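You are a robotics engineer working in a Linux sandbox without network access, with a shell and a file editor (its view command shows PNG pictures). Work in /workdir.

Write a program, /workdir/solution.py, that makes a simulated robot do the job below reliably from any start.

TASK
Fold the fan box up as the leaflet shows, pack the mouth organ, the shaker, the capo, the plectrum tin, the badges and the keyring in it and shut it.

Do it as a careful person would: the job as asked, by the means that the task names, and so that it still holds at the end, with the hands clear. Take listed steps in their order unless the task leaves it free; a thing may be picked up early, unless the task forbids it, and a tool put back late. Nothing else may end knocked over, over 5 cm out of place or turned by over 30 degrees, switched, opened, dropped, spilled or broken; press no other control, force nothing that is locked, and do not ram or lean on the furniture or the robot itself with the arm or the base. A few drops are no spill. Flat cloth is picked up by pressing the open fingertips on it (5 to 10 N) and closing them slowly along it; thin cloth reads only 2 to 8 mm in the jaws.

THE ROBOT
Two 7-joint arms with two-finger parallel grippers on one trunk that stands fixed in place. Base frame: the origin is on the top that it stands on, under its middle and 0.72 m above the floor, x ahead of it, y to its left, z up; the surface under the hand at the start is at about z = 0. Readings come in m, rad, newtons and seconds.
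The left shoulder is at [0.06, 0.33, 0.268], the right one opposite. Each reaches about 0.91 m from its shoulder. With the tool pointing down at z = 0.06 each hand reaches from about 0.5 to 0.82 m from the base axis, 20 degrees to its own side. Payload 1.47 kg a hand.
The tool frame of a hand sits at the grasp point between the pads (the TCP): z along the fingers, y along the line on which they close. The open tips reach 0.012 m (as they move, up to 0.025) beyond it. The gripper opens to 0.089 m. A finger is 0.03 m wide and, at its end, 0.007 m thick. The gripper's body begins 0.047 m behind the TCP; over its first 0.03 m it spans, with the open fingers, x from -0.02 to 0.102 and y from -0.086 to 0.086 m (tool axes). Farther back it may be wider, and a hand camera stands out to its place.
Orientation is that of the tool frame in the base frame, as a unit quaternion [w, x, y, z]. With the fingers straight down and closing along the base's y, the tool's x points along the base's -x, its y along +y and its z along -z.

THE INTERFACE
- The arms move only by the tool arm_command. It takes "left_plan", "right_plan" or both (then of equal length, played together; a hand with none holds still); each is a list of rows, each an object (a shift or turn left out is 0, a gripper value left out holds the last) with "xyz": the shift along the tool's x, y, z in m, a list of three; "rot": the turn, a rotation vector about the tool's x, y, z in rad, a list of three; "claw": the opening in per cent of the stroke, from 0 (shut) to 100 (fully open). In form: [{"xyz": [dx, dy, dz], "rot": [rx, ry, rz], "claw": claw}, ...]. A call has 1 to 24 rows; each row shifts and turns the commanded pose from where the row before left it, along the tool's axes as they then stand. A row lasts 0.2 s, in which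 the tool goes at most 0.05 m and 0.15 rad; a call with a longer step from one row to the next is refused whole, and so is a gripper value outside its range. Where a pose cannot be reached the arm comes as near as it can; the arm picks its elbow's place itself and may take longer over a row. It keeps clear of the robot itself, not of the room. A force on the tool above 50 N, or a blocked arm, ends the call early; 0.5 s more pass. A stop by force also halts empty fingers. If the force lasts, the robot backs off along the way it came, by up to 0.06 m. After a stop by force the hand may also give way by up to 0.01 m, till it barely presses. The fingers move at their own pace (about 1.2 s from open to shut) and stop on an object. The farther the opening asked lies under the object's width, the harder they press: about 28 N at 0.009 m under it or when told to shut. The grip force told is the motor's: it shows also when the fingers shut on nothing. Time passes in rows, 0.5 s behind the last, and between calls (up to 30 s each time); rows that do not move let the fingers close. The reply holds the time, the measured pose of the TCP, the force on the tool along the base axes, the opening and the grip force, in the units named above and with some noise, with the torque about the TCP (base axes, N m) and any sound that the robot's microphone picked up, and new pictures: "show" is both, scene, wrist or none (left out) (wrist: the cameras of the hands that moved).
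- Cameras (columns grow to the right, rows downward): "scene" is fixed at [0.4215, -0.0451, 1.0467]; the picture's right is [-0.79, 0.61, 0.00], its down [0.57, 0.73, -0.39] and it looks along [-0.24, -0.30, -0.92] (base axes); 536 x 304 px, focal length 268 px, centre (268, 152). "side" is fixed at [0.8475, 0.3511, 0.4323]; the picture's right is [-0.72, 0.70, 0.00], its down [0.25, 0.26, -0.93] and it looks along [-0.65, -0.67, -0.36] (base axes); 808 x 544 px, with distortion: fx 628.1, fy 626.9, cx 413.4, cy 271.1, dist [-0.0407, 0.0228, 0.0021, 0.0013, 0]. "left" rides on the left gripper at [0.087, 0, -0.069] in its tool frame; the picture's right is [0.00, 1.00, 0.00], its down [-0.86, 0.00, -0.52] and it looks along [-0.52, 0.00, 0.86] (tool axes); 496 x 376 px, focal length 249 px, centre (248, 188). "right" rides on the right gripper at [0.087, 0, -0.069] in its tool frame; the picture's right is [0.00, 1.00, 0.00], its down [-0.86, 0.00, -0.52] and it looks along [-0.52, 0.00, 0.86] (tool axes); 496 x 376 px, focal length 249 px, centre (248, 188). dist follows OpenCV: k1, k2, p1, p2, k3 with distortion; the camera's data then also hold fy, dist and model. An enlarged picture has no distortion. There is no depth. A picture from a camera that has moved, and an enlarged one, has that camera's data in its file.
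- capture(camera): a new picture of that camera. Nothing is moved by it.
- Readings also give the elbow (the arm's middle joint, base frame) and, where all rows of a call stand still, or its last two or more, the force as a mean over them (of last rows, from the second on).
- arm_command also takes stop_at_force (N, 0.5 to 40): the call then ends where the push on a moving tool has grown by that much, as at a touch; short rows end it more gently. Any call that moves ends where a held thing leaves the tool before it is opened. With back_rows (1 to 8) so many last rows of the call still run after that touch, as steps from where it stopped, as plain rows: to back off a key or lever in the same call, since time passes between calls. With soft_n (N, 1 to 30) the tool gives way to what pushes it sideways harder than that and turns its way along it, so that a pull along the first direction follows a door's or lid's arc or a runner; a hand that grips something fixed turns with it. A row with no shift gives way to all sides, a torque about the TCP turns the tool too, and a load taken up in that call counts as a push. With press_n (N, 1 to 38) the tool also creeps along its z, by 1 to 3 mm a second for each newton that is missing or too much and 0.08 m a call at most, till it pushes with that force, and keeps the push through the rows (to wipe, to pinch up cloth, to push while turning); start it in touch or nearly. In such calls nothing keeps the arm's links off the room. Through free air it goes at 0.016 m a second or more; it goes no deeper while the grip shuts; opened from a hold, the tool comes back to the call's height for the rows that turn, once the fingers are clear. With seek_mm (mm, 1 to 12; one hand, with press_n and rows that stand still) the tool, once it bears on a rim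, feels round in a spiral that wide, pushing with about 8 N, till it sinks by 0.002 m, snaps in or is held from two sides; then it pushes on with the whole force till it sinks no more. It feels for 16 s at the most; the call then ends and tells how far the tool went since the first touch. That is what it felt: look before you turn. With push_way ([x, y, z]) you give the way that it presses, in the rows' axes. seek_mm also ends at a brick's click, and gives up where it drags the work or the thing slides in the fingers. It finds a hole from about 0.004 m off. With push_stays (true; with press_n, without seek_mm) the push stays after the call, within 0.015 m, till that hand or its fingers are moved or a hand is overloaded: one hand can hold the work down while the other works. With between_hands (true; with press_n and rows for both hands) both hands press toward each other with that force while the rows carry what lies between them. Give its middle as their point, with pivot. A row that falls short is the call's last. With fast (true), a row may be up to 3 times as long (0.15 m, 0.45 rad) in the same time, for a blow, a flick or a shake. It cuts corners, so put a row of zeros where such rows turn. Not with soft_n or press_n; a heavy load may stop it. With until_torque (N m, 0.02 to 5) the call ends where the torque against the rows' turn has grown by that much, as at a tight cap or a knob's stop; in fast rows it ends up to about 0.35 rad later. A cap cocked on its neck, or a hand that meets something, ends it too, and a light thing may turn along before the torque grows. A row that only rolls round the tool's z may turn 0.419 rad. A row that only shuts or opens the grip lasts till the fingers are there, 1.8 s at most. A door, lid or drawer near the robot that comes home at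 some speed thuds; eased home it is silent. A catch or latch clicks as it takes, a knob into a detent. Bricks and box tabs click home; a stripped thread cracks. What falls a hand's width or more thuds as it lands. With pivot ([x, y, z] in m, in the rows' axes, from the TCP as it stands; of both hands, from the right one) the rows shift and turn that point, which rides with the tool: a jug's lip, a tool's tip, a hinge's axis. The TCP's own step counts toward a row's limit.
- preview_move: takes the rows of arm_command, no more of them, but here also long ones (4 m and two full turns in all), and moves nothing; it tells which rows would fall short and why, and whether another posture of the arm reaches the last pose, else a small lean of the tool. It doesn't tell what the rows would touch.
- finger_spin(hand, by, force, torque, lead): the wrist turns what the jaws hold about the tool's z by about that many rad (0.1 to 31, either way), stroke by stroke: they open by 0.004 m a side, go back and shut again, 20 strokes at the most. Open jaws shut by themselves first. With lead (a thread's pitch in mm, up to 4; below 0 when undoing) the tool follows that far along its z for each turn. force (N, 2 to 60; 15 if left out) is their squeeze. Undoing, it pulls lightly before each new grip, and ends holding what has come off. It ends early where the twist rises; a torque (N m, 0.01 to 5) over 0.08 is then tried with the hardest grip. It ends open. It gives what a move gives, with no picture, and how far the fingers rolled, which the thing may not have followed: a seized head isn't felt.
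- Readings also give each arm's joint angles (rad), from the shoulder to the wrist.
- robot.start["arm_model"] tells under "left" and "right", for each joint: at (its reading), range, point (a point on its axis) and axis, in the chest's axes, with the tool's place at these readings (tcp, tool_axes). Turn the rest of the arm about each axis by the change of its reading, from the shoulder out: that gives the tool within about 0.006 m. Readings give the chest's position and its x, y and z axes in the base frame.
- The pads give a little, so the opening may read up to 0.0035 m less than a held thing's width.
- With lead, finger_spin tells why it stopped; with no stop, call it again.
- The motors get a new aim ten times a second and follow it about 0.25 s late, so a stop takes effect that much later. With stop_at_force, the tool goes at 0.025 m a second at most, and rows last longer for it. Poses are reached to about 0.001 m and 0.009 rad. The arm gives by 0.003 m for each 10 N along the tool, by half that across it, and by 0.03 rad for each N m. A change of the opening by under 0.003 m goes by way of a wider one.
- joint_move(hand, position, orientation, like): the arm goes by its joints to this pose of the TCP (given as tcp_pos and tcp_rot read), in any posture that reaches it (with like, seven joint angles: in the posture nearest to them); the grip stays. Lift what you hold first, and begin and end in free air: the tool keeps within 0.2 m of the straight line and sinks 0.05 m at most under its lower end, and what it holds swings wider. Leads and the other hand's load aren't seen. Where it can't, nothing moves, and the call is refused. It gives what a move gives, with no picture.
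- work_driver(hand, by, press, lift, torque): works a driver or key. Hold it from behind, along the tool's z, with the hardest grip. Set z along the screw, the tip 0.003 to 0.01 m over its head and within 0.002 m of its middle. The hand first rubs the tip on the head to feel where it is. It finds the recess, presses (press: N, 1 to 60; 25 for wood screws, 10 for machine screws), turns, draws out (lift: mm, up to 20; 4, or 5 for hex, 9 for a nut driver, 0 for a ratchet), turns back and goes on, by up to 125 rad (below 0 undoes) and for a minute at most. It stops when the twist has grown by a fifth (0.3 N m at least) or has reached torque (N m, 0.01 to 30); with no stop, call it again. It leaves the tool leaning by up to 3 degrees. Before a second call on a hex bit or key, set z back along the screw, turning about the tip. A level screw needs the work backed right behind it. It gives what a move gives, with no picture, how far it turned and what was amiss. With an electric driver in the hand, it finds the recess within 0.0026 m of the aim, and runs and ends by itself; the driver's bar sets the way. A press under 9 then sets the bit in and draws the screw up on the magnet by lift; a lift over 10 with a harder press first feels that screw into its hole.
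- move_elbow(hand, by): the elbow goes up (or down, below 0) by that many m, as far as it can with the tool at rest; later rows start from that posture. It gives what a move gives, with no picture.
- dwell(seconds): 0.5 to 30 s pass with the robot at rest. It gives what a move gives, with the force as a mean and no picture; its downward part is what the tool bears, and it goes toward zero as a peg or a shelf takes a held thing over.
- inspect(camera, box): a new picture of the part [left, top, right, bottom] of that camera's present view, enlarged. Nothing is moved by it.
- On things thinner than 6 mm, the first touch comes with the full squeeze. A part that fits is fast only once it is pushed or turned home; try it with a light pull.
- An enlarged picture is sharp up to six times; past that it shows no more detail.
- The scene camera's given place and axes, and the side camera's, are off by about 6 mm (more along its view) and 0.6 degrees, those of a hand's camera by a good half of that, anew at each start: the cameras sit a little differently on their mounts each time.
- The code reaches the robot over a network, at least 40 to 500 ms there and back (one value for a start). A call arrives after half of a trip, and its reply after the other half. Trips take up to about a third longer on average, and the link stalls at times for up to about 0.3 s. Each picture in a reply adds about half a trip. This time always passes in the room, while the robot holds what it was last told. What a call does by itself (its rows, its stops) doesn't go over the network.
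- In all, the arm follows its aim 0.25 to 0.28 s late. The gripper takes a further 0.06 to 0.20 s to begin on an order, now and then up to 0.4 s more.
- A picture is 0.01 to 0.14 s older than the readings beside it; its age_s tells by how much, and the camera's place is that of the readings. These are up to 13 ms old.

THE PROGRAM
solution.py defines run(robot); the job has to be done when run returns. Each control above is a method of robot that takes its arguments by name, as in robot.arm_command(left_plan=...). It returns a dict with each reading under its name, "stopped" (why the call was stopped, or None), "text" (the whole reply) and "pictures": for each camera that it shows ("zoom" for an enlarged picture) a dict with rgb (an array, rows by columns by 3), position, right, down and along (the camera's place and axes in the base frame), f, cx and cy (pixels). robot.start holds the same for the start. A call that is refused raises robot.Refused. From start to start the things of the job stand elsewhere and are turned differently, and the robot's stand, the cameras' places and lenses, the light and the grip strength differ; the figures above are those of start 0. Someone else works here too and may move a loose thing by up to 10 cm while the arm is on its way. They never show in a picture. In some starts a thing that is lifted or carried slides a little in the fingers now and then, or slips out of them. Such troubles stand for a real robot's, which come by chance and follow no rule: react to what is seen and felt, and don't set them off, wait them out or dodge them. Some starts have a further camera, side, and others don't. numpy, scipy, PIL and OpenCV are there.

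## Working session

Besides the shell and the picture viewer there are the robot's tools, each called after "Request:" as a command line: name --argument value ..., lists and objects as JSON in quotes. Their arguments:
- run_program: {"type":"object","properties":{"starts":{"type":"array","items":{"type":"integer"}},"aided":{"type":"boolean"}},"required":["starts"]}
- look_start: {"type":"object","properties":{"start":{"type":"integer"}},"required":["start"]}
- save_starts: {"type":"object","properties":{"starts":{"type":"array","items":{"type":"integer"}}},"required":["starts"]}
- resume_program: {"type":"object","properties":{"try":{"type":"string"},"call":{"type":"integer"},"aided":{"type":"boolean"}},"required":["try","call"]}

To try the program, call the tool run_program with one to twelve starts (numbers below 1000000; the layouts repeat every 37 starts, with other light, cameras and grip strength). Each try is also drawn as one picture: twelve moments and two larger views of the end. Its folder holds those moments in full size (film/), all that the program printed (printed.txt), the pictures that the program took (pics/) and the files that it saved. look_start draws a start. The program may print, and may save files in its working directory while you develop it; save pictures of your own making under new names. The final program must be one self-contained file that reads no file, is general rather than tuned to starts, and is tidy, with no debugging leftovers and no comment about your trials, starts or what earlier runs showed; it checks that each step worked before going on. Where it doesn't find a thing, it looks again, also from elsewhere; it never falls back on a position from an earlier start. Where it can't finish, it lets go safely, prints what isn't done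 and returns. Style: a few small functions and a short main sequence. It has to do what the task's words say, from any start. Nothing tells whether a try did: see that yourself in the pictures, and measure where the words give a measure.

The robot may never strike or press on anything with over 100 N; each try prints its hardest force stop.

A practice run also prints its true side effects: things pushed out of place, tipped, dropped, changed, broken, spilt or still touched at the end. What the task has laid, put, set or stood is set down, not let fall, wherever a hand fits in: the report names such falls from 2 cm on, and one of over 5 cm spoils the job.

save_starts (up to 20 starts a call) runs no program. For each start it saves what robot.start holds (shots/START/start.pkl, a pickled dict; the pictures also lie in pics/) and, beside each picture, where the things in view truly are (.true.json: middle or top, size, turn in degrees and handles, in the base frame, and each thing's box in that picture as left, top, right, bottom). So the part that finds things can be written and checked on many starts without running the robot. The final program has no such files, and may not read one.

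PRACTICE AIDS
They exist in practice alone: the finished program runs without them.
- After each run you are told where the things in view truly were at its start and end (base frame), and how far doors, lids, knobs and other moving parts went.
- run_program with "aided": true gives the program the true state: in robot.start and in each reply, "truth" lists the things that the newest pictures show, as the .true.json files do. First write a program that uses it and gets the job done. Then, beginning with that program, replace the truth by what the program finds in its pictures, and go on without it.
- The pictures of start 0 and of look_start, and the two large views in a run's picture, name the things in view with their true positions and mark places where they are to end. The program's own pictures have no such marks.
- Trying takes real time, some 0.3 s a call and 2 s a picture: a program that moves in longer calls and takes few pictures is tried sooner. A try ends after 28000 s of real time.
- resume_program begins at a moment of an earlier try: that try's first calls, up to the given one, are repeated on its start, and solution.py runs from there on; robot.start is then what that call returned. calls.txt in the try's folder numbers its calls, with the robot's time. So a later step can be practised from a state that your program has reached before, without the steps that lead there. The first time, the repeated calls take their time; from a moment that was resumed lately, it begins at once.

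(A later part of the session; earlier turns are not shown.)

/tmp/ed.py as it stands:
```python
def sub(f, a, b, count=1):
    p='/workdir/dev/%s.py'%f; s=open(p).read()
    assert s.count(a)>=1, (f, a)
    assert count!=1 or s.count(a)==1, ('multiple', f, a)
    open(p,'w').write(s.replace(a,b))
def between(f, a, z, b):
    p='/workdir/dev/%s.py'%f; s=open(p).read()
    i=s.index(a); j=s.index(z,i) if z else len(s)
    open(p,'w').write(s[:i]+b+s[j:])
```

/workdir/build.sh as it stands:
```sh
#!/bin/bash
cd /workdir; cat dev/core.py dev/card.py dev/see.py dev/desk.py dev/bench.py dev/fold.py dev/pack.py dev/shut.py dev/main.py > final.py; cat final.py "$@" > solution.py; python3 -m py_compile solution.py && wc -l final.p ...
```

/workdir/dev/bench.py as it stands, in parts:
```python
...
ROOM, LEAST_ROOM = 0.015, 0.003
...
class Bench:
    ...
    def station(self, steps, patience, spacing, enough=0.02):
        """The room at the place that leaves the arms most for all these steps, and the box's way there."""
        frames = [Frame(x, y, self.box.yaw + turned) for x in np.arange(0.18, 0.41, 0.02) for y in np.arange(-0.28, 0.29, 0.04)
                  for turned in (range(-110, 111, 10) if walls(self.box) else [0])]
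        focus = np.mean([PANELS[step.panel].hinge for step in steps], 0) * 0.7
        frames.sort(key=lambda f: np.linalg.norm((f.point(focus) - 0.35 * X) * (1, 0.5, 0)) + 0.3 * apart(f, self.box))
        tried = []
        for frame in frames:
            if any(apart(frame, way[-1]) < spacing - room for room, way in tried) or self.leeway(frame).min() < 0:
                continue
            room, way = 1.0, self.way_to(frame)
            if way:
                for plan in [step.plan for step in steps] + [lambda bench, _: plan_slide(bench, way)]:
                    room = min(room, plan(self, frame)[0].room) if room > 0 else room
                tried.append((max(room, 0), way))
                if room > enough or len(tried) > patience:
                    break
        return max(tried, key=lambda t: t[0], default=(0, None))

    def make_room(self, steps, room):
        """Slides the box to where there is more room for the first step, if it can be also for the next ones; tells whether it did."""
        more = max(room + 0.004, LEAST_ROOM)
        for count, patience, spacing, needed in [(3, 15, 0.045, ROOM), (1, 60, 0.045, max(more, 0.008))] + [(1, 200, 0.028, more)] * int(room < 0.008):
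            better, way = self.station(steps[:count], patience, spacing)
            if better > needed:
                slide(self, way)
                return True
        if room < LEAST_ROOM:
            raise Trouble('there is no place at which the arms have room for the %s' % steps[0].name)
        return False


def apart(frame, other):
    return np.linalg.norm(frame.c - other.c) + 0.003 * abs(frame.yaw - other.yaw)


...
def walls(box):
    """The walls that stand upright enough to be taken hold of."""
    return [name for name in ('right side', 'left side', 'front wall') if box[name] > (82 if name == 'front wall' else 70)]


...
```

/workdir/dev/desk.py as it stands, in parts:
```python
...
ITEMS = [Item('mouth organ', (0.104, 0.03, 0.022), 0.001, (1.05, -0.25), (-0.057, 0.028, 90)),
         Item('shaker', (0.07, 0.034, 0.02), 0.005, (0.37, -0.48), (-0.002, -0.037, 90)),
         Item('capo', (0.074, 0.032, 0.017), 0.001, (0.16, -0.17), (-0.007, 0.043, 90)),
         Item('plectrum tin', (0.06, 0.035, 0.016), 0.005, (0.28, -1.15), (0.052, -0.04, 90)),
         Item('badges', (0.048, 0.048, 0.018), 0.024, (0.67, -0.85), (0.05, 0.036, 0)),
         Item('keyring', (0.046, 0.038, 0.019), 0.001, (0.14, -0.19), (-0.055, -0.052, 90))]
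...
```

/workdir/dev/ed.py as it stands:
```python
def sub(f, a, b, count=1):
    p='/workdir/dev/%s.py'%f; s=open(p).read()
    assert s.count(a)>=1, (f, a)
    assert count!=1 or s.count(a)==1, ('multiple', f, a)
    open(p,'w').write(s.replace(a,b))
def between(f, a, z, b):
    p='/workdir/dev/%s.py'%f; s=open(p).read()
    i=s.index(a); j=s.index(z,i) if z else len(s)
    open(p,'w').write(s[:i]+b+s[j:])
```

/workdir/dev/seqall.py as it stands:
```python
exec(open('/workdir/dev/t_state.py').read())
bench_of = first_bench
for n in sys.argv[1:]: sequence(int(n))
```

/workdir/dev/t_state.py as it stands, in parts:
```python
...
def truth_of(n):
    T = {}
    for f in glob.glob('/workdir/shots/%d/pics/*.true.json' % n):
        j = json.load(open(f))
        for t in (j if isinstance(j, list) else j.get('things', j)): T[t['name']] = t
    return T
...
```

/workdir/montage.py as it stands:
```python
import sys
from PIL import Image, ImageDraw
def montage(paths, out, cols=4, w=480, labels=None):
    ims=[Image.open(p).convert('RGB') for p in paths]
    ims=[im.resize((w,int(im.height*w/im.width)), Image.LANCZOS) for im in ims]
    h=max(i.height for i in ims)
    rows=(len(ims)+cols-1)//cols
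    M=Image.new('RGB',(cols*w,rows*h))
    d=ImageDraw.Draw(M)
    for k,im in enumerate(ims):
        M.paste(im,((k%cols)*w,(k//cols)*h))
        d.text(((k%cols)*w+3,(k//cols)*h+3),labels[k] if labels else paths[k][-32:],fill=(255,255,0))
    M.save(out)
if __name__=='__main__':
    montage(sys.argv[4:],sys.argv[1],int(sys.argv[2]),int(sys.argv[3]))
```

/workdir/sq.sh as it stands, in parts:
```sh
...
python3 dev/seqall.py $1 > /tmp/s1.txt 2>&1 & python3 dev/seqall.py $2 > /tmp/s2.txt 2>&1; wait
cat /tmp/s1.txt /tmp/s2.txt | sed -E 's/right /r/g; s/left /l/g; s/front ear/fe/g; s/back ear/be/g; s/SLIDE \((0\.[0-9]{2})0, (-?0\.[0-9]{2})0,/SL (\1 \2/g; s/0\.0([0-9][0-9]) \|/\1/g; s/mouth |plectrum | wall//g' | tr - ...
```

View /tmp/d23.png

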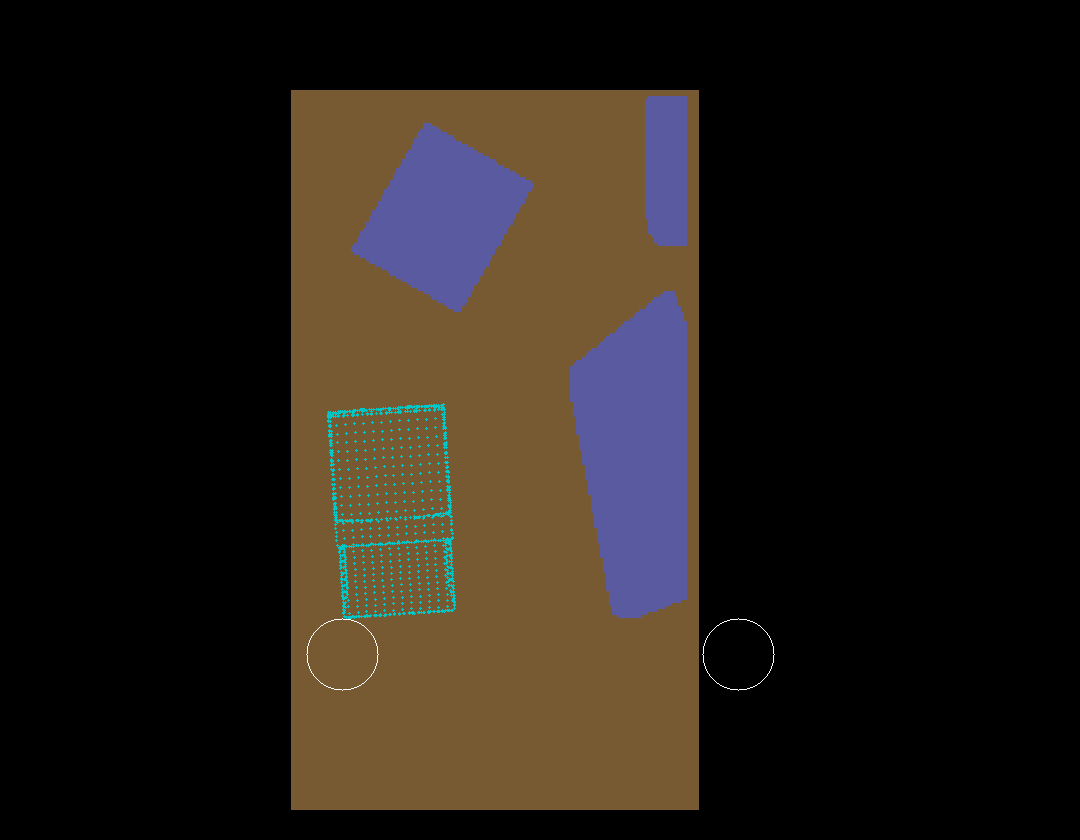

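```bash
cd /workdir && cat > /tmp/t5.py <<'E'
exec(open('/workdir/dev/t_state.py').read())
for n in (23,22):
  T=truth_of(n)
  for k,t in T.items():
    if k not in [i.name for i in ITEMS]: print(n,k,{a:b for a,b in t.items() if a in('centre','top','size','yaw','tilt')})
E
python3 /tmp/t5.py; ls shots/23/pics; ls runs/071_start23; cat /tmp/s23.txt; cat /tmp/seq23.txt | tail -5
```

```text
23 fan box {'centre': [0.378, 0.25, 0.002], 'size': [0.193, 0.183, 0.003], 'yaw': 94.0, 'tilt': 0}
23 fan box inside {'top': [0.376, 0.25, 0.003], 'size': [0.166, 0.146], 'yaw': 94.0}
23 fan box right side {'centre': [0.37, 0.372, 0.002]}
23 box leaflet {'centre': [0.309, -0.165, 0.133], 'size': [0.42, 0.193, 0.265], 'yaw': -176.0, 'tilt': 0}
23 fan box right front ear {'centre': [0.487, 0.38, 0.002]}
23 fan box right back ear {'centre': [0.253, 0.364, 0.002]}
23 fan box left front ear {'centre': [0.503, 0.136, 0.002]}
23 fan box front wall {'centre': [0.495, 0.258, 0.002]}
23 fan box left side {'centre': [0.386, 0.128, 0.002]}
23 fan box wall top {'centre': [0.524, 0.26, 0.002]}
22 fan box {'centre': [0.203, 0.075, 0.002], 'size': [0.193, 0.183, 0.003], 'yaw': 176.0, 'tilt': 0}
22 fan box inside {'top': [0.203, 0.074, 0.003], 'size': [0.166, 0.146], 'yaw': 176.0}
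22 box leaflet {'centre': [0.526, 0.081, 0.133], 'size': [0.42, 0.193, 0.265], 'yaw': -89.0, 'tilt': 0}
22 fan box left side {'centre': [0.325, 0.066, 0.002]}
22 fan box left back ear {'centre': [0.315, -0.05, 0.002]}
22 fan box left front ear {'centre': [0.334, 0.183, 0.002]}
22 fan box left lid wing {'centre': [0.297, -0.165, 0.002]}
22 fan box back wall {'centre': [0.194, -0.041, 0.002]}
22 gift board {'centre': [0.238, 0.564, 0.004], 'size': [0.21, 0.25, 0.008], 'yaw': -91.0, 'tilt': 0}
22 fan box front wall {'centre': [0.212, 0.192, 0.002]}
000_left.json
000_left.png
000_left.true.json
000_right.json
000_right.png
000_right.true.json
000_scene.json
000_scene.png
000_scene.true.json
000_side.json
000_side.png
000_side.true.json
0031_look.jpg
0031_state.pkl
calls.txt
film
film.png
log.txt
moves.txt
pics
printed.txt
solution.py
survey.pkl
   (-0.006) SLIDE (0.260, 0.120, 94) 8s | left side 0.015 | right side 0.013 | right front ear 0.013 | left front ear 0.012 | 
   (-0.007) SLIDE (0.280, 0.120, 104) 5s | left back ear 0.016 | 
   (-0.065) SLIDE (0.260, 0.160, -6) 4s | right back ear 0.017 | front wall 0.013 | inner wall 0.012 | right side 0.065 | left side 0.028 | 
   (-0.051) SLIDE 0 15s | FAIL tabs | 
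   (0.007) SLIDE (0.240, 0.040, -56) 4s | right back ear 0.023 | left back ear 0.016
```

```bash
cd /workdir && python3 montage.py /tmp/m.png 2 700 shots/23/pics/*.png && echo ok
```

```text
ok
```

View /tmp/m.png

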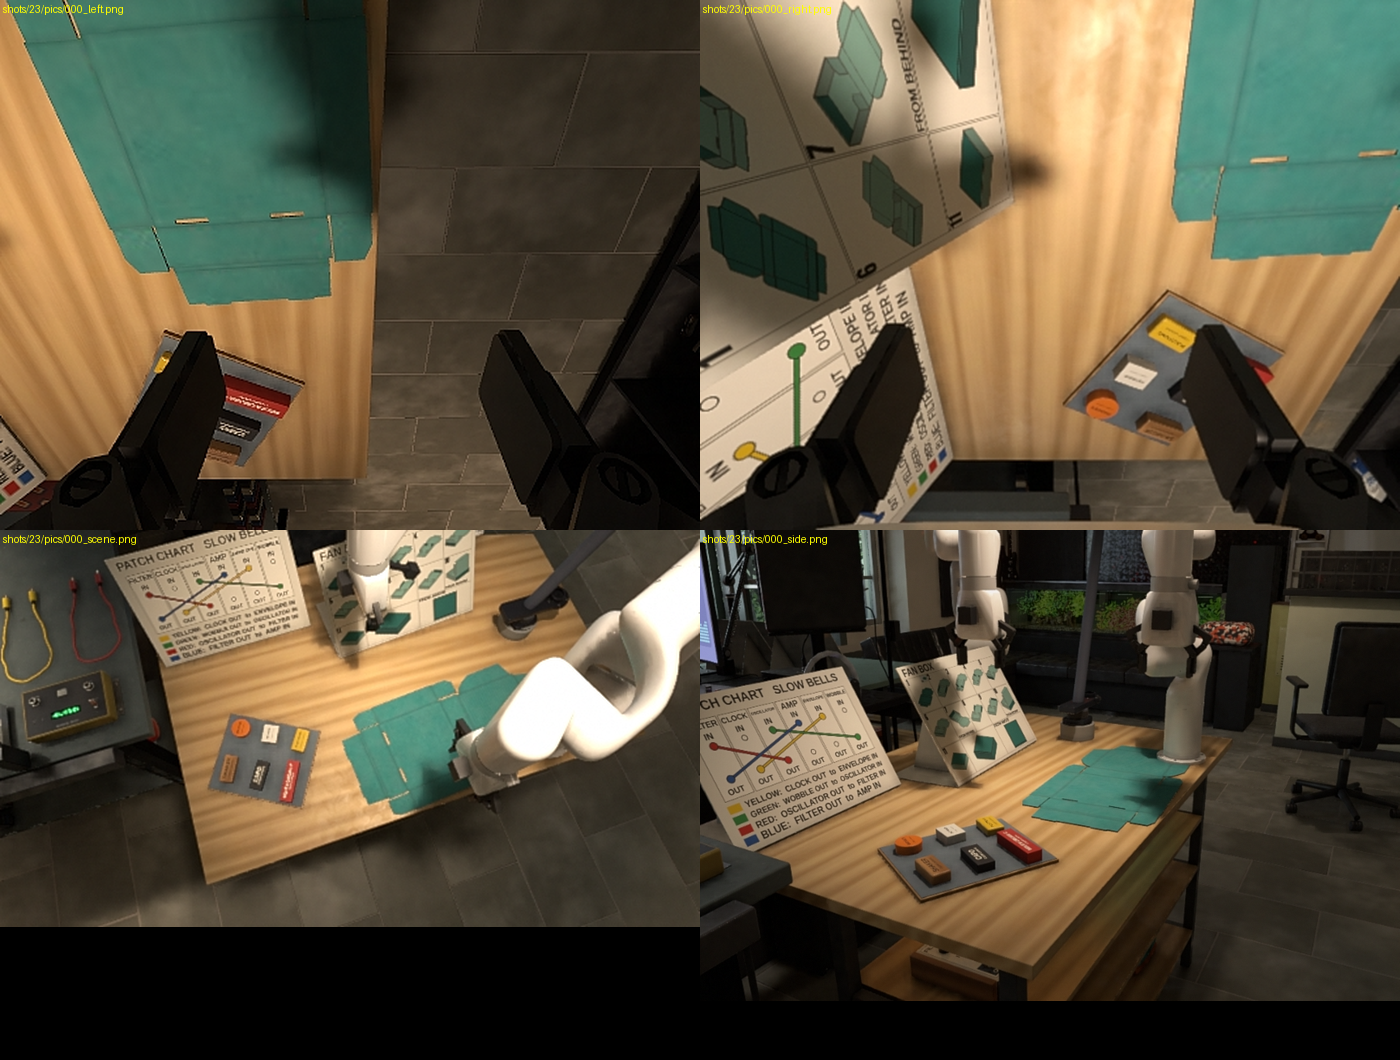

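```bash
cd /workdir && pkill -f seqall; cp dev/ed.py /tmp/ed.py; python3 - <<'E'
exec(open('/tmp/ed.py').read())
sub('bench','''for x in np.arange(0.18, 0.41, 0.02) for y in np.arange(-0.28, 0.29, 0.04)
                  for turned in (range(-110, 111, 10) if walls(self.box) else [0])]''','''for x in np.arange(0.18, 0.47, 0.02) for y in np.arange(-0.28, 0.29, 0.04)
                  for turned in (range(-150, 151, 10) if walls(self.box) else [0])]''')
sub('bench','''apart(frame, way[-1]) < spacing - room for''','''apart(frame, way[-1]) < min(spacing - room, 0.045) for''')
sub('bench','''tried.append((max(room, 0), way))''','''tried.append((room, way))''')
sub('bench','''        for count, patience, spacing, needed in [(3, 15, 0.045, ROOM), (1, 60, 0.045, max(more, 0.008))] + [(1, 200, 0.028, more)] * int(room < 0.008):
            better, way = self.station(steps[:count], patience, spacing)
''','''        searches = [(3, ROOM, 15, 0.045), (1, max(more, 0.008), 60, 0.045), (1, more, 200, 0.028), (1, more, 2000, 0.02, 0.004)]
        for count, needed, *search in searches[:2 + (room < 0.008) + (room < LEAST_ROOM)]:
            better, way = self.station(steps[:count], *search)
''')
E
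./build.sh dev/trace.py; export OMP_NUM_THREADS=1 OPENBLAS_NUM_THREADS=1; (timeout 1500 python3 dev/seqall.py 23 > /tmp/s23.txt 2>&1 &) ; (timeout 1500 python3 dev/seqall.py 22 20 9 7 10 > /tmp/s22.txt 2>&1 &) ; sleep 5; cat dev/pack.py
```

```text
1735 final.py


# ---------------------------------------------------------------- packing

CLEARLY, FAINTLY = 0.62, 0.4


def in_box(bench, point):
    return (abs(bench.box.local(point)[:2]) < 0.095).all()


def bottom_at(bench, point):
    """The height of what a thing at this point lies on."""
    on_card = cdist([point[:2]], bench.box.points()[:, :2]).min() < 0.012
    return BOARD[2] if bench.desk.depth(bench.desk.board, point) > 0 else CARD * on_card


def spot(bench, view, item, near, reach, least):
    """Notes where the view shows the item, if it fits at least so well; returns the score and the place.
    An item that has not been set down in the box may have fallen on top of the others."""
    bottoms = [bottom_at(bench, near)] + [0.021] * bool(in_box(bench, near) and bench.laid and item not in bench.laid)
    score, place = max((find_item(view, bench.desk, item, near, reach, bottom) for bottom in bottoms), key=lambda sighting: sighting[0])
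    if score > least:
        bench.places[item] = place
    return score, place


def seek(bench, item):
    """Looks for the item where it was let go, on the board, in the box and round them till it is seen clearly; else takes the best sighting."""
    board, box, sightings = bench.desk.middle_of_board, bench.box.c, []
    last = bench.let_go.get(item, board)
    likely = [box if item in bench.laid else last, board, box, (board + box) / 2, (board + last) / 2]
    for target in likely + [board + 0.1 * X, board - 0.1 * Y, board + 0.1 * Y, bench.box.point(0.2 * Y), last + 0.1 * X]:
        view = bench.view_from_above(target, bench.arms.height + 0.08)
        sightings.append({one: spot(bench, view, one, target, 0.2, CLEARLY) for one in ITEMS if one not in bench.places}[item])
        if item in bench.places:
            break
    score, place = max(sightings, key=lambda sighting: sighting[0])
    if score < FAINTLY:
        raise Trouble('the %s is not to be seen' % item.name)
    bench.places[item] = place
    return place


def slot_of(item, frame, flip=0):
    return Frame(*frame.point([*item.slot[:2], 0])[:2], frame.yaw + item.slot[2] + flip)


def is_packed(bench, item):
    """Whether the item has been set down and lies in its slot, out of the way of the lid's wings and flap."""
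    place = bench.places.get(item) or seek(bench, item)
    middle = bench.box.local(place.c)[:2]
    extent = abs(turn(Z, place.yaw - bench.box.yaw)[:2, :2]) @ (np.array(item.size[:2]) / 2 - item.corner) + item.corner
    return item in bench.laid and np.linalg.norm(middle - item.slot[:2]) < 0.014 and (abs(middle - (0, 0.004)) + extent < (0.081, 0.086)).all()


def aloft(pose, more=0.0):
    """The pose straight above, at the height at which an item is carried over the walls."""
    return Pose(np.r_[pose.p[:2], 0.105 + more], pose.R, pose.o)


def fits_in(pose, upright):
    """Whether the hand, with its fingers, gets to the pose and away again without touching this upright card."""
    fingers = [(x, y * (pose.o / 2 + 0.006), tip(pose.o) - z) for x in (-0.01, 0.01) for y in (-1, 1) for z in np.arange(0.005, 0.06, 0.01)]
    return (gap(pose.p + np.array(fingers) @ pose.R.T, 0.007, upright, 0.002) > 0
            and all(clears(one, upright) for one in (pose, aloft(pose), lifted(pose, 0.09), lifted(pose, 0.15))))


def opened(bench, take):
    return take._replace(o=min(take.o + (0.01 if in_box(bench, take.p) else 0.018), OPEN))


def item_grips(item, far):
    """For each way of holding the item: the grip, upright and leaning to both sides, and the item with the slot it goes to.
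    An item that lies far off may be taken by its ends; it is then set down beside its slot, to be taken anew."""
    length, width, _ = item.size
    spans = [(shift * (length - 0.02), 0, width, item) for shift in ((0, -0.35, 0.35) if length > width else (0,))]
    spans += [(0, 90, length, item._replace(slot=(0.05, 0, 90)))] * bool(far and width < length < 0.076)
    return [([Frame(0, 0, across).pose(tips_at(np.array([shift, 0, 0.004]), leaning(camera, slant, lean), span)) for lean in (0, -10, 10)], shift, goal)
            for shift, across, span, goal in spans for camera in (1, -1) for slant in (0, -12, 12, -22, 22, -32, 32) + (-42, 42) * bool(far)]


def pack_ways(bench, item, frame):
    """Pairs of poses at which the item is taken and set down, and what speaks against each."""
    place, ways, costs = bench.places[item], [], []
    upright, bottom = frame.point(bench.box.local([p for p in bench.box.points() if p[2] > 0.01])), bottom_at(bench, place.c)
    if in_box(bench, place.c):
        place = Frame(*frame.point(bench.box.local(place.c))[:2], place.yaw + frame.yaw - bench.box.yaw)
    for grips, shift, goal in item_grips(item, min(np.linalg.norm(place.c - arm.foot) for arm in bench.planner.arms.values()) > 0.74):
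        puts = [slot_of(goal, frame, flip).pose(moved(grips[0], CARD * Z)) for flip in (0, 180) if grips[0].R[2, 0] > -0.45]
        blocked = [not fits_in(put, upright) for put in puts]
        for turned, grip in product((0, 45, 90, 135) if item.size[0] == item.size[1] else (0,), grips):
            take = Frame(*place.c[:2], place.yaw + turned).pose(moved(grip, bottom * Z))
            cost = 0.08 * tilt(grips[0]) + 0.5 * abs(shift) + 0.1 * abs(grip.R[2, 1]) + 0.04 * (goal != item) + bench.doubt(take)
            ways += [(take, put) for put in puts]
            costs += list(np.add(blocked, cost + 0.1 * (not fits_in(opened(bench, take), upright))))
    return ways, np.array(costs)


def carry_arc(bench, hand, postures, o):
    """Poses on the way through the postures: higher where the item tilts, and drawn toward the arm's foot
    till a slipping item would land on the desk."""
    arm, arcs = bench.planner.arms[hand], []
    p, R = arm.forward(postures)[:2]
    dips, bow = 0.09 * np.linalg.norm(R[:, 2] - R[0, 2], axis=1), sin(np.linspace(0, 180, len(p)))[:, None]
    for pull in (0, 0.15, 0.3, 0.45):
        arc = [aloft(Pose(point, turned, None), dip) for point, turned, dip in zip(p + pull * bow * (arm.foot - p), R, dips)]
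        q, room = arm.solve(np.array([pose.p for pose in arc]), R, postures, 8)
        if not pull or np.minimum(room, bench.planner.clearance(hand, q, np.full(len(q), o))[0])[1:-1].min() > ROOM:
            arcs.append((bench.desk.depth(bench.desk.top, [pose.p for pose in arc]).clip(0, 0.06).mean() - 0.005 * pull, arc[1:-1]))
    return max(arcs, key=lambda a: a[0])[1]


def plan_pack(item, bench, frame):
    """The plan for taking the item, and the arc on which it is carried to the box."""
    if item not in bench.places:
        return Plan(None, None, None, 1.0), None
    planner, (ways, costs), best = bench.planner, pack_ways(bench, item, frame), []
    things, lid = planner.things, [[*frame.point(p), 0.01] for p in bench.box.local(bench.box.points()[::3]) if p[2] > 0.06]
    planner.things, o = np.vstack([bench.desk.sheet_balls, *lid]), item.size[1] + 0.016
    paths = [[[one._replace(o=one.o + 0.016) for one in (aloft(pose), pose, lifted(pose, bench.arms.height))] for pose in poses] for poses in zip(*ways)]
    for hand in HANDS:
        (first, taking, *_), (last, putting, *_) = (planner.rate(hand, some) for some in paths)
        postures = np.linspace(first, last, 11)
        carrying = planner.clearance(hand, postures.reshape(-1, 7), np.full(postures.size // 7, o))[0].reshape(11, -1).min(0)
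        room = np.min([taking, putting, carrying], 0) - (costs >= 1)
        score = planner.worth(room) - costs - 0.001 * abs(last - first)[:, 6]
        best.append((score.max(), Plan(hand, score.argmax(), first[score.argmax()], room[score.argmax()]), postures[:, score.argmax()]))
    _, plan, postures = max(best, key=lambda b: b[0])
    arc, planner.things = carry_arc(bench, plan.hand, postures, o), things
    return plan, arc


def make_sure(bench, item, hand, take):
    """Corrects the grip by a look from close above; only a little along the view, where the item's end may pass for more of its top."""
    before, along = bench.places[item], unit(take.R[:, 0] * [1, 1, 0])
    score, place = spot(bench, bench.picture(hand), item, before.c, 0.05, 1)
    if score < FAINTLY or np.linalg.norm(place.c - before.c) > 0.024:
        raise Trouble('the %s has been moved' % item.name)
    off = (place.c - before.c) @ along
    middle = place.c - along * (off - np.clip(off, -0.003, 0.003))
    return Frame(*middle[:2], (place.yaw - before.yaw + 90) % 180 - 90).pose(moved(take, -before.c))


def take_up(bench, item, plan):
    """Grips the item; returns the poses at which it is taken and is to be set down."""
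    arms, hand, (take, put) = bench.arms, plan.hand, pack_ways(bench, item, bench.box)[0][plan.index]
    arms.park(other_hand(hand))
    bench.tried.append(take)
    arms.over(plan, take._replace(o=OPEN))
    arms.go(hand, lifted(take)._replace(o=None))
    take = make_sure(bench, item, hand, take)
    astride = opened(bench, take)
    bench.laid.discard(item)
    arms.grip(hand, astride.o)
    arms.go(hand, lifted(astride, take.p[2] + (0.06 if in_box(bench, take.p) else 0.03)))
    if arms.move(hand, astride, stop_at_force=6):
        arms.shift(hand, 0.002 * Z)
    if arms.aim[hand].p[2] > take.p[2] + 0.024 or abs(arms.grip(hand, 0) - take.o) > 0.007:
        arms.grip(hand, astride.o)
        raise Trouble('the fingers missed the %s' % item.name)
    return take, put


def set_down(arms, hand, pose):
    """Lowers the held item till it bears on something; tells whether that is at the pose's height."""
    why = arms.move(hand, moved(pose, -0.002 * Z), carrying=True, stop_at_force=4)
    if 'left the tool' in (why or '') or arms.pose(hand).o < 0.012:
        raise Trouble('an item has slipped from the %s hand' % hand)
    return arms.pose(hand).p[2] < pose.p[2] + 0.012


def pack(item, bench):
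    """Carries the item to its slot; if the box has been moved or the slot is taken, it is brought back."""
    arms, (plan, arc) = bench.arms, plan_pack(item, bench, bench.box)
    hand, (take, put) = plan.hand, (pose._replace(o=None) for pose in take_up(bench, item, plan))
    way = [aloft(take), *arc, aloft(put)]
    try:
        arms.go(hand, way, carrying=True)
        if agreement([bench.picture(hand)], bench.box, 8) < 0.5 or not set_down(arms, hand, put):
            arms.go(hand, way[::-1], carrying=True)
            set_down(arms, hand, take)
            raise Trouble('the slot for the %s is not free' % item.name)
    finally:
        bench.let_go[item] = arms.pose(hand).p * [1, 1, 0]
        arms.grip(hand, max(arms.pose(hand).o, item.size[1] - 0.002) + 0.008)
    bench.laid.add(item)
    arms.rise(hand)
    view = bench.picture(hand)
    box = fit([view], bench.box, reaches=(8, 4, 2))
    if agreement([view], box) < 0.6:
        raise Trouble('the box has been moved')
    bench.know(box)
    bench.places = {}
    for one in bench.laid:
        spot(bench, view, one, slot_of(one, box).c, 0.02, 0.5)
```

```bash
cd /workdir && cat dev/fold.py
```

```text
# ---------------------------------------------------------------- folding

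RIM = np.array([[sx * 0.092, y, 0.048] for sx in (1, -1) for y in np.arange(-0.14, 0.141, 0.02)]
               + [[sx * 0.0925, y, 0.04] for sx in (1, -1) for y in np.arange(0.18, 0.31, 0.02)]
               + [[sx * x, sy * 0.088, 0.047] for sx in (1, -1) for sy in (1, -1) for x in (0.045, 0.065, 0.085)])


def standing(folds):
    """Points of the card that stand off the desk when it is folded so."""
    points = Box(0, 0, 0).folded(folds).points()
    return points[points[:, 2] > 0.025]


def clears(pose, upright):
    """Whether the hand, but for its fingertips, stays off these points of upright card."""
    return gap(pose.p + HAND[2:, :3] @ pose.R.T, HAND[2:, 3], upright, 0.003) > 0


def holds(points, away, upright=RIM):
    """Poses of shut fingertips on the card at the points, leaning roughly away from the work."""
    leans = [(away, 12), (away, 30)] + [(turn(Z, a) @ away, 30) for a in (-90, -45, 45, 90)]
    poses = [tips_at(np.r_[point[:2], CARD], down(turn(Z, a) @ X, *lean))
             for point in points for a in (0, 90, 180, 270) for lean in leans]
    return [pose for pose in poses if clears(pose, upright)]


def hold_and_reach(bench, job, push=-14 * Z):
    """One hand holds the card down; the other comes to the start of its way, which is returned.
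    Should the step have to be done again, another way and another hold are preferred."""
    arms, box, (work, hold) = bench.arms, bench.box, bench.plan(job, bench.box)
    way = [[box.pose(pose) for pose in stroke] for stroke in job.ways[work.index]]
    job.costs[work.index] += 0.004
    if hold:
        job.costs[:, hold.index] += 0.004
        pose = box.pose(job.holds[hold.index])
        bench.approach(hold, lifted(pose, 0.04))
        arms.press(hold.hand, pose, box.R @ push)
    else:
        arms.park(other_hand(work.hand))
    bench.approach(work, way[0][0], other_holds=bool(hold))
    return work.hand, way


def round_crease(first, last, r, last_r=None, out=0.0, z=0.0):
    """Pairs of distance out from a crease and height, on an arc round it."""
    return [(r * cos(a) + out, r * sin(a) + z) for r, a in zip(np.linspace(r, last_r or r, 9), np.linspace(first, last, 9))]


def scoop_job(name, width, along, inside, bend, o=0.05, first=32):
    """A pad meets the edge of a flat panel, lifts it by friction and bends it upright. Then the shut
    fingertips lay it over and take it down by its free edge."""
    hinge, out = PANELS[name].hinge, PANELS[name].out
    lift = [((width - 0.008) * cos(a), (width - 0.008) * sin(a)) for a in range(0, first + 1, 8)]
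    sweep = [(width + 0.011, 0.025)] + round_crease(70, 128, width - 0.011, out=0.009, z=0.001)
    sweep += [(width * cos(a) + 0.004, width * sin(a) - 0.0005) for a in (131, 141, 152, 163)]

    def way(start, R):
        strokes = [[tips_at(start + out * d + Z * z, R, o, out) for d, z in stroke]
                   for stroke in ([(width + 0.009, 0.006), (width + 0.009, 0)], lift, bend)]
        return strokes + [[tips_at(start + out * d + Z * z, R) for d, z in sweep]] * name.endswith(('side', 'wing'))
    side = np.cross(Z, out)
    starts = [hinge + abs(side) * s for s in along]
    ways = [way(start, turn(out, slant) @ down(camera * side, out, 6)) for start in starts for camera in (1, -1) for slant in (0, -25, 25)]
    poses = [holds([start - out * d for d in inside], -out) for start in starts]
    in_line = np.equal.outer(np.arange(len(ways)) // 6, [k for k, some in enumerate(poses) for _ in some])
    slanted = np.arange(len(ways))[:, None] % 3 > 0
    return Job(ways, sum(poses, []), ~in_line + 0.006 * slanted)


def push_edge(bench, hand, start, pose, inward, newtons):
    """Sets the pad on the desk and pushes it against the card's edge; returns how far past the pose it had to go."""
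    arms, on_desk = bench.arms, bench.desk.depth(bench.desk.top, lower_tip(start)) > 0
    idle, extra = arms.force(hand), 0.0
    for sink in (0.0022, 0.0033, 0.0044) if on_desk else (0.0005,):
        arms.go(hand, moved(start, -sink * Z), step=0.002, rest=2)
        if (arms.force(hand) - idle)[2] > 2:
            break
    sink += 0.0002 * newtons * max(0, inward @ arms.to_shoulder(hand))
    for _ in range(4):
        arms.go(hand, moved(pose, inward * extra - sink * Z), step=0.004, rest=2)
        missing = newtons + (arms.force(hand) - idle) @ inward
        if missing < 2:
            break
        extra += min(missing / 1500, 0.005)
    return extra if missing < newtons / 2 else None


def lift_edge(bench, hand, hover, desk, lift, inward, newtons):
    """A first short lift leaves the edge off the desk, so that the pad can then take it from lower down."""
    arms = bench.arms
    for more in (0, 1, 3, 5):
        arms.settle(hand, hover)
        idle = arms.force(hand)
        extra = push_edge(bench, hand, desk, lift[0], inward, newtons + more)
        if extra is None:
            arms.shift(hand, 0.01 * Z)
            continue
        arms.go(hand, [moved(pose, inward * extra) for pose in lift[1:]], step=0.008, rest=2)
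        lifting = (idle - arms.force(hand)) @ inward > 1.5
        arms.go(hand, [moved(lift[-1], -0.03 * inward), moved(hover, 0.02 * Z - 0.005 * inward)])
        if lifting:
            return extra
    raise Trouble('the pad slips off the edge of the card')


def lay_over(arms, hand, sweep, out):
    """Card springs back by half, so the panel is bent as far as it goes."""
    arms.go(hand, [lifted(arms.aim[hand], 0.09), lifted(sweep[0], 0.09)._replace(o=None)])
    arms.shut(hand)
    arms.go(hand, sweep[:-4])
    arms.follow(hand, sweep[-4:], out)
    for _ in range(4):
        if arms.force(hand)[2] < 16:
            arms.shift(hand, -0.003 * Z + 0.001 * arms.to_shoulder(hand), step=0.003, rest=2)
    arms.go(hand, moved(sweep[-4], 0.03 * Z - 0.01 * out), step=0.012)


def scoop(bench, job, name, newtons=17):
    arms, angle, out = bench.arms, bench.box[name], PANELS[name].out
    hand, ((hover, desk), lift, bend, *sweep) = hold_and_reach(bench, job, newtons * (0.35 * out - 1.8 * Z))
    inward = bench.box.R @ -out
    if angle < 38 or not sweep:
        extra = lift_edge(bench, hand, hover, desk, lift, inward, newtons) if angle < 8 else 0.004
        arms.go(hand, hover)
        arms.go(hand, [desk, moved(bend[0], inward * extra / 2)], step=0.005)
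        arms.go(hand, [moved(pose, inward * extra / 2) for pose in bend[1:]], step=0.015, rest=2)
        arms.go(hand, [bend[-2], bend[-3]])
    if sweep:
        lay_over(arms, hand, sweep[0], -inward)
    arms.rise(hand)


def against(point, push, R, off=0.0):
    """Shut fingertips at the back of an upright panel through the point, to be pushed that way."""
    thick = abs(push @ R[:, 0]) * 0.015 + abs(push @ R[:, 1]) * 0.01 + max(0, -push @ R[:, 2]) * (0.052 - point[2])
    return tips_at(point - push * (thick + CARD / 2 + off), R)


def ear_job(name, first=-45, last=165, spots=(0.03, 0.115), upright=RIM):
    """Shut fingertips sweep an upright ear round its crease. They lean away from it or meet it with their narrow
    side, so that they push low down, the side does not lean in and the ear's tip does not dig into the card under it."""
    sx, sy = np.sign(PANELS[name].hinge[:2])

    def behind(angle):
        return sx * X * cos(angle) + sy * Y * sin(angle)

    def at(R, angle, off=0.0):
        point = np.array([sx * 0.0965, sy * 0.088, np.interp(angle, (40, 96), (0.007, 0.014))]) + 0.04 * behind(angle + 90)
        return against(point, -behind(angle), R, off)
    turns = [down(side * behind(camera), behind(to), lean) for side in (1, -1) for camera, to, lean in ((30, 40, 7), (30, 100, 21), (0, 90, 20))]
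    turns += [down(side, *lean) for side in (X, -X, Y, -Y) for lean in ((X, 0), (-sx * X, 20))] * (first > 0)
    ways = [[[at(R, first - 20, 0.006)] + [at(R, angle) for angle in np.linspace(first, last, 20)]] for R in turns]
    points = [(-sx * x, -sy * y) for x in (-0.03, 0.03) for y in spots]
    return Job(ways, holds(points, unit([-0.5 * sx, -sy, 0]), upright), 0.008 * abs(np.array(turns)[:, :1, 1]))


def fold_ear(bench, job, name):
    hand, (sweep,) = hold_and_reach(bench, job, -18 * Z)
    bench.arms.go(hand, sweep[1:-3], stop_at_force=8)
    bench.arms.go(hand, sweep[-3:], stop_at_force=12)
    bench.arms.go(hand, sweep[:-9:-2] + [sweep[8]])
    bench.arms.rise(hand)


def press_ear(bench, job, name):
    fold_ear(bench, job, name)
    bench.pressed.add(name)


def on_creases(start, lengths, angles, s, off):
    """The point s along the last panel and off outside it, in a chain of three creases from the floor's edge at start."""
    turned = np.cumsum([*angles, -90])
    y, z = np.array([*lengths, s, off]) @ np.column_stack([cos(turned), sin(turned)])
    return np.array([0, start + np.sign(start) * y, CARD / 2 + z])


def on_front(wall, rim, inner, s):
    return on_creases(-0.0915, (0.051, 0.0065), (wall, rim, inner), s, 0)


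def on_lid(wall, lid, flap, s, off=0.0):
    return on_creases(0.0915, (0.051, 0.1731), (wall, lid, flap), s, off)


def leaning(camera, slant, lean):
    """Fingers that close along the box's y, slanted toward its side and leaning toward its front."""
    return turn(X, lean) @ turn(Y, slant) @ down(camera * X)


def finger_at(point, side, R, o):
    """The pose with the tip of the finger toward the box's front (side -1) or back (side 1) at the point."""
    return Pose(point - R @ [0, side * np.sign(R[1, 1]) * o / 2, tip(o)], R, o)


def curl_job():
    """The fingers hold the inner wall and half the rim, and take the front wall and the rim through these angles."""
    states = ((42, 17), (36, 45), (30, 70), (26, 90), (24, 105))
    return Job([[[Pose(on_front(wall, rim, 0, tip(CARD) * cos(slant) + 0.014 * abs(sin(slant)) - 0.004), leaning(camera, slant, 90 - wall - rim), 0.07)
                  for wall, rim in states]] for camera in (1, -1) for slant in (0, -20, 20)])


def curl(bench, job, name):
    hand, (path,) = hold_and_reach(bench, job)
    with bench.arms.pinching(hand, 0.05):
        bench.arms.go(hand, [pose._replace(o=0) for pose in path[1:] + path[-2:0:-1]])
    bench.arms.rise(hand)


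def square_job(name):
    return Job([[[moved(grip, -0.008 * Z)] * 2] for grip in wall_grips([name])])


def square(bench, job, name):
    """A pinch leaves the side upright."""
    hand, ((grip, _),) = hold_and_reach(bench, job)
    with bench.arms.pinching(hand, grip.o):
        bench.pressed.add(name)
    bench.arms.rise(hand)


def lock_job():
    """The outer fingertip stands the wall up while the inner one rolls the inner wall over the ears and down.
    The pinch then rocks, so that the inner pad draws the tabs off the floor on their way to the slots."""
    reach = [(0.105, 0.035, 50, 0.05), (0.05, 0.04, 50, 0.05), (0.022, 0.045, 50, 0.05)]
    roll = [(0.004, 0.046 - 0.001 * k, 50 - 10 * k, 0.05 - 0.0036 * k) for k in range(6)]
    roll += [(0.003, z, 0, o) for z, o in ((0.037, 0.028), (0.033, 0.025), (0.028, 0.024), (0.022, 0.024), (0.016, 0.024))]

    def way(camera, slant):
        strokes = [[finger_at(np.array([0, -0.0915 - d, z]), -1, leaning(camera, slant, lean), o) for d, z, lean, o in stroke] for stroke in (reach, roll)]
        return strokes + [[Pose(np.array([0, -0.0875, 0.035]) - 0.008 * R[:, 2], R, 0.034) for lean in (-17, -4) for R in [leaning(camera, slant, lean)]]]
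    return Job([way(camera, slant) for camera in (1, -1) for slant in (0, -12, 12)], holds([(x, y) for x in (-0.03, 0.03) for y in (0.04, 0.115)], Y))


def pinch_home(bench, hand, tilted, upright):
    """Pinches the inner wall home and presses the rim till the tabs click."""
    arms = bench.arms
    arms.go(hand, tilted)
    arms.rise(other_hand(hand))
    arms.go(hand, tilted._replace(o=0.02), rest=2)
    with arms.pinching(hand, upright.o):
        arms.go(hand, Pose(upright.p, upright.R, 0), step=0.0005, rest=2)
    arms.go(hand, lifted(upright, 0.1))
    arms.shut(hand)
    arms.press(hand, Pose(bench.box.point([0, -0.087, 0.055]) - upright.R[:, 2] * tip(0), upright.R, 0), -12 * Z)
    arms.rise(hand)


def lock(bench, job, name):
    arms, (hand, (reach, roll, (tilted, upright))) = bench.arms, hold_and_reach(bench, job)
    if bench.box.rolled():
        arms.go(hand, [lifted(reach[0], 0.12), lifted(upright, 0.1)._replace(o=0.045)])
        arms.go(hand, upright._replace(o=0.045), stop_at_force=8)
    else:
        arms.heard.clear()
        arms.go(hand, reach)
        arms.follow(hand, roll, bench.box.R @ Y)
    pinch_home(bench, hand, tilted, upright)


def back_job():
    """Held by its flap, the lid has its crease broken and then draws the back wall up."""
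    states = [(0, 0, 0), (1, 12, 4), (2, 24, 8), (3, 36, 12), (15, 30, 12), (30, 24, 14), (45, 18, 18), (60, 15, 25),
              (72, 13, 31), (83, 12, 38), (92, 12, 44)]
    paths = [[Pose(on_lid(wall, lid, 90 + lean - wall - lid, 0.042), leaning(camera, slant, lean), 0) for wall, lid, lean in states]
             for camera in (1, -1) for slant in (0, -20, 20)]
    ways = [[[moved(path[0], 0.012 * Y)._replace(o=0.085)], path] for path in paths]
    raised = standing({**LOCKED, 'back wall': 90, 'lid': 18, 'flap': 45, 'right wing': 100, 'left wing': 100})
    return Job(ways, holds([(x, y) for x in (-0.03, 0, 0.03) for y in (-0.02, 0.005, 0.03)], -Y, raised))


def raise_back(bench, job, name):
    arms, (hand, (_, path)) = bench.arms, hold_and_reach(bench, job, -20 * Z)
    arms.go(hand, path[0]._replace(o=0.03), step=0.003)
    arms.height = 0.29
    with arms.pinching(hand, 0.085):
        arms.go(hand, path[1:], step=0.012, rest=2)
        arms.go(hand, path[-2:5:-1], step=0.02)
    arms.rise(hand)
```

```bash
sleep 240; f() { sed -E 's/right /r/g; s/left /l/g; s/front ear/fe/g; s/back ear/be/g; s/SLIDE \((0\.[0-9]{2})0, (-?0\.[0-9]{2})0,/SL (\1 \2/g; s/0\.0([0-9][0-9]) \|/\1/g; s/mouth |plectrum | wall//g' | tr -d '\n' | sed -E 's/start/\nstart/g; s/  +/ /g'; }; cat /tmp/seq23.txt /tmp/s22.txt | f
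```

```text
start 23 (0.377, 0.251, 94) | (-0.006) SL (0.26 0.12 94) 9s | lside 15 rside 13 rfe 13 lfe 12 (-0.007) SL (0.28 0.12 104) 6s | lbe 16 (-0.065) SL (0.26 0.16 -16) 5s | rbe 17 front 14 inner 16 rside 66 (0.006) SL (0.40 0.12 -16) 1s | lside 59 (-0.059) SL (0.26 0.08 104) 17s | tabs 09 lbe 19 (0.001) SL (0.22 0.08 -46) 6s | rbe 0.019
start 22 (0.202, 0.074, 176) | lside 15 (-0.038) SL (0.28 -0.12 176) 9s | rside 13 (-0.004) SL (0.32 -0.16 196) 2s | rfe 24 (-0.019) SL (0.32 -0.16 226) 2s | lfe 42 rbe 36 (-0.037) SL (0.32 -0.16 196) 1s | lbe 22 front 37 inner 30 rside 39 (-0.006) SL (0.28 -0.08 216) 2s | lside 33 (-0.053) SL (0.28 -0.08 186) 2s | tabs 36 lbe 38 rbe 23 (-0.005) SL (0.32 0.00 186) 1s | lwing 25 rwing 23 flap 33 back 18 (-0.018) SL (0.26 0.04 196) 42s | organ 23 shaker 16 capo 12 tin 39 badges 22 keyring 33 (-0.013) SL (0.30 0.00 166) 1s | lid 0.022 slides 9 time 70
start 20 (0.107, 0.173, 182) | (-0.006) SL (0.26 -0.24 182) 5s | rside 17 lside 17 (0.006) SL (0.28 -0.28 172) 2s | rfe 23 (-0.010) SL (0.28 -0.28 202) 3s | lfe 20 lbe 56 (-0.008) SL (0.34 -0.28 202) 1s | rbe 38 front 29 inner 30 lside 39 (-0.001) SL (0.34 -0.24 192) 2s | rside 28 (0.005) SL (0.30 -0.24 192) 2s | tabs 35 lbe 36 rbe 23 (-1.000) SL (0.22 0.08 192) 17s | rwing 12 (-0.006) SL (0.20 0.08 182) 13s | lwing 20 flap 32 (-0.001) SL (0.26 -0.04 182) 5s | back 23 (-0.030) SL (0.22 0.12 182) 41s | organ 15 shaker 39 capo 14 tin 11 (-0.003) SL (0.20 0.16 162) 34s | badges 21 keyring 11 (-0.144) SL (0.24 -0.04 182) 6s | lid 0.016 slides 12 time 140
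start 9 (0.230, -0.081, 22) | rside 15 (-0.011) SL (0.32 0.04 22) 1s | lside 29 rfe 36 lfe 34 rbe 60 lbe 28 (-1.000) SL (0.32 0.04 2) 0s | front 32 inner 44 rside 96 lside 71 tabs 47 rbe 38 lbe 23 rwing 14 (0.002) SL (0.34 0.00 2) 3s | lwing 24 flap 31 back 20 organ 32 shaker 62 capo 55 tin 25 badges 33 keyring 52 lid 0.016 slides 3 time 8
start 7 (0.294, 0.227, 34) | lside 44 rside 32 lfe 42 (0.008) SL (0.38 0.12 54) 1s | rfe 34 lbe 55 rbe 25 front 41 inner 61 rside 73 lside 38 tabs 40 lbe 61 rbe 28 rwing 16 lwing 15 (-0.080) SL (0.42 0.12 34) 18s | flap 14 back 36 organ 44 shaker 56 capo 59 tin 60 badges 33 keyring 81 lid 0.022 slides 2 time 24
```

```bash
cat > /workdir/f.sh <<'E'
#!/bin/bash
cat "$@" | sed -E 's/right /r/g; s/left /l/g; s/front ear/fe/g; s/back ear/be/g; s/SLIDE \((0\.[0-9]{2})0, (-?0\.[0-9]{2})0,/SL (\1 \2/g; s/0\.0([0-9][0-9]) \|/\1/g; s/mouth |plectrum | wall//g' | tr -d '\n' | sed -E 's/start/\nstart/g; s/  +/ /g'
E
chmod +x /workdir/f.sh; sleep 200; /workdir/f.sh /tmp/seq23.txt /tmp/seq10.txt
```

```text
start 23 (0.377, 0.251, 94) | (-0.006) SL (0.26 0.12 94) 9s | lside 15 rside 13 rfe 13 lfe 12 (-0.007) SL (0.28 0.12 104) 6s | lbe 16 (-0.065) SL (0.26 0.16 -16) 5s | rbe 17 front 14 inner 16 rside 66 (0.006) SL (0.40 0.12 -16) 1s | lside 59 (-0.059) SL (0.26 0.08 104) 17s | tabs 09 lbe 19 (0.001) SL (0.22 0.08 -46) 6s | rbe 19 (-0.017) SL (0.38 0.08 64) 42s | rwing 12 (0.003) SL (0.38 0.12 64) 200s | lwing 0.007
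start 10 (0.210, 0.159, 166) | lside 15 (-0.025) SL (0.24 0.20 186) 11s | rside 11 (0.009) SL (0.20 0.04 176) 4s | lfe 30 (-0.052) SL (0.24 -0.16 156) 4s | rfe 21 (-0.027) SL (0.24 0.04 166) 2s | lbe 26 (-0.043) SL (0.28 0.20 176) 7s | rbe 15 front 33 inner 46 rside 37 (-0.002) SL (0.24 0.16 186) 4s | lside 29 (0.001) SL (0.28 0.12 176) 0s | tabs 20 rbe 30 lbe 30 (0.006) SL (0.22 0.08 186) 21s | rwing 11 (-0.007) SL (0.28 0.04 166) 46s | lwing 16 flap 31 (-0.000) SL (0.30 -0.04 176) 8s | back 21 (-0.023) SL (0.28 0.12 166) 36s | organ 24 shaker 57 capo 47 tin 33 badges 39 keyring 0.018
```

```bash
cd /workdir && mkdir -p keep/072 && cp dev/{core,card,see,desk,bench,fold,pack,shut,main}.py keep/072/ && ./build.sh dev/trace.py
```

```text
1735 final.py
```

Request:
run_program --starts '[22,20,27,28,29,30,31,32,33,34,35,36]'

```text
start 22: the simulator could not run this start; take another

start 20: the simulator could not run this start; take another

start 27: the simulator could not run this start; take another

start 28: the simulator could not run this start; take another

start 29: the program ran to its end; ended at 749 s after 258 calls; force stops 1, the hardest at 50 N; side effects: none; picture: runs/072_start29/film.png
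truly, at the start (base frame, m): fan box middle [0.27, 0.25, 0.002], turned 146.0 degrees; mouth organ middle [0.452, 0.449, 0.019], turned -24.0 degrees; fan box inside top [0.269, 0.248, 0.003], turned 146.0 degrees; shaker middle [0.523, 0.592, 0.018], turned -23.0 degrees; capo middle [0.487, 0.521, 0.017], turned -28.0 degrees; plectrum tin middle [0.55, 0.4, 0.016], turned -29.0 degrees; badges middle [0.621, 0.543, 0.017], turned -26.0 degrees; keyring middle [0.586, 0.472, 0.018], turned -22.0 degrees; box leaflet middle [0.415, 0.136, 0.135], turned -107.0 degrees; fan box inner wall middle [0.369, 0.394, 0.002], turned to -0.0 degrees (shut 90.0, open 0.0); gift board middle [0.528, 0.501, 0.004], turned -26.0 degrees; fan box wall top middle [0.353, 0.37, 0.002], turned to -0.2 degrees (shut 90.0, open 0.0); fan box front wall middle [0.337, 0.346, 0.002], turned to 0.1 degrees (shut 90.0, open 0.0); fan box right front ear middle [0.236, 0.416, 0.002], turned to -0.0 degrees (shut 90.0, open 0.0); fan box left back ear middle [0.305, 0.084, 0.002], turned to 0.0 degrees (shut 90.0, open 0.0); fan box left side middle [0.371, 0.181, 0.002], turned to -0.1 degrees (shut 90.0, open 0.0)
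truly, at the end (base frame, m): fan box middle [0.258, 0.274, 0.002], turned 140.0 degrees; mouth organ middle [0.452, 0.449, 0.019], turned -24.0 degrees; fan box inside top [0.257, 0.273, 0.003], turned 140.0 degrees; shaker middle [0.523, 0.592, 0.018], turned -23.0 degrees; capo middle [0.487, 0.521, 0.017], turned -28.0 degrees; plectrum tin middle [0.55, 0.4, 0.016], turned -29.0 degrees; badges middle [0.621, 0.543, 0.017], turned -26.0 degrees; keyring middle [0.586, 0.472, 0.018], turned -22.0 degrees; right studio speaker cord middle [0.592, -0.654, 0.206]; fan box inner wall middle [0.37, 0.408, 0.002], turned to -0.0 degrees (shut 90.0, open 0.0); box leaflet middle [0.255, 0.24, 0.136], turned -160.0 degrees; fan box wall top middle [0.352, 0.386, 0.002], turned to 0.0 degrees (shut 90.0, open 0.0); fan box right front ear middle [0.24, 0.443, 0.002], turned to 0.1 degrees (shut 90.0, open 0.0); fan box front wall middle [0.333, 0.364, 0.002], turned to -0.0 degrees (shut 90.0, open 0.0); right studio speaker trim knob middle [0.635, -0.676, 0.475], turned to 135.0 degrees (shut 0.0, open 270.0); gift board middle [0.528, 0.501, 0.004], turned -26.0 degrees
truly, parts that move: fan box inner wall turns from 90 (shut) to 0 (open) degrees: -0 at the start, -0 to -0 on the way, -0 at the end; fan box wall top turns from 90 (shut) to 0 (open) degrees: -0.2 at the start, -0.2 to -0 on the way, 0 at the end; fan box front wall turns from 90 (shut) to 0 (open) degrees: 0.1 at the start, 0 to 0.1 on the way, -0 at the end; fan box right front ear turns from 90 (shut) to 0 (open) degrees: -0 at the start, -0 to 0.1 on the way, 0.1 at the end; fan box left back ear turns from 90 (shut) to 0 (open) degrees: 0 at the start, 0 to 0 on the way, 0 at the end; fan box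 left side turns from 90 (shut) to 0 (open) degrees: -0.1 at the start, -0.1 to -0 on the way, -0 at the end; fan box left lid wing turns from 90 (shut) to 0 (open) degrees: -0 at the start, -0 to -0 on the way, 0 at the end; right studio speaker trim knob turns from 0 (shut) to 270 (open) degrees: 135 at the start, 135 to 135 on the way, 135 at the end
Stopped, because the box is not to be seen. Not done: right side, left side, right front ear, left front ear, right back ear, left back ear, front wall, inner wall, tabs, right wing, left wing, flap, back wall, mouth organ, shaker, capo, plectrum tin, badges, keyring, lid.
t 749 n258 END real 917

start 30: the simulator could not run this start; take another

start 31: the simulator could not run this start; take another

start 32: the simulator could not run this start; take another

start 33: the simulator could not run this start; take another

start 34: the simulator could not run this start; take another

start 35: the simulator could not run this start; take another

start 36: the simulator could not run this start; take another
```

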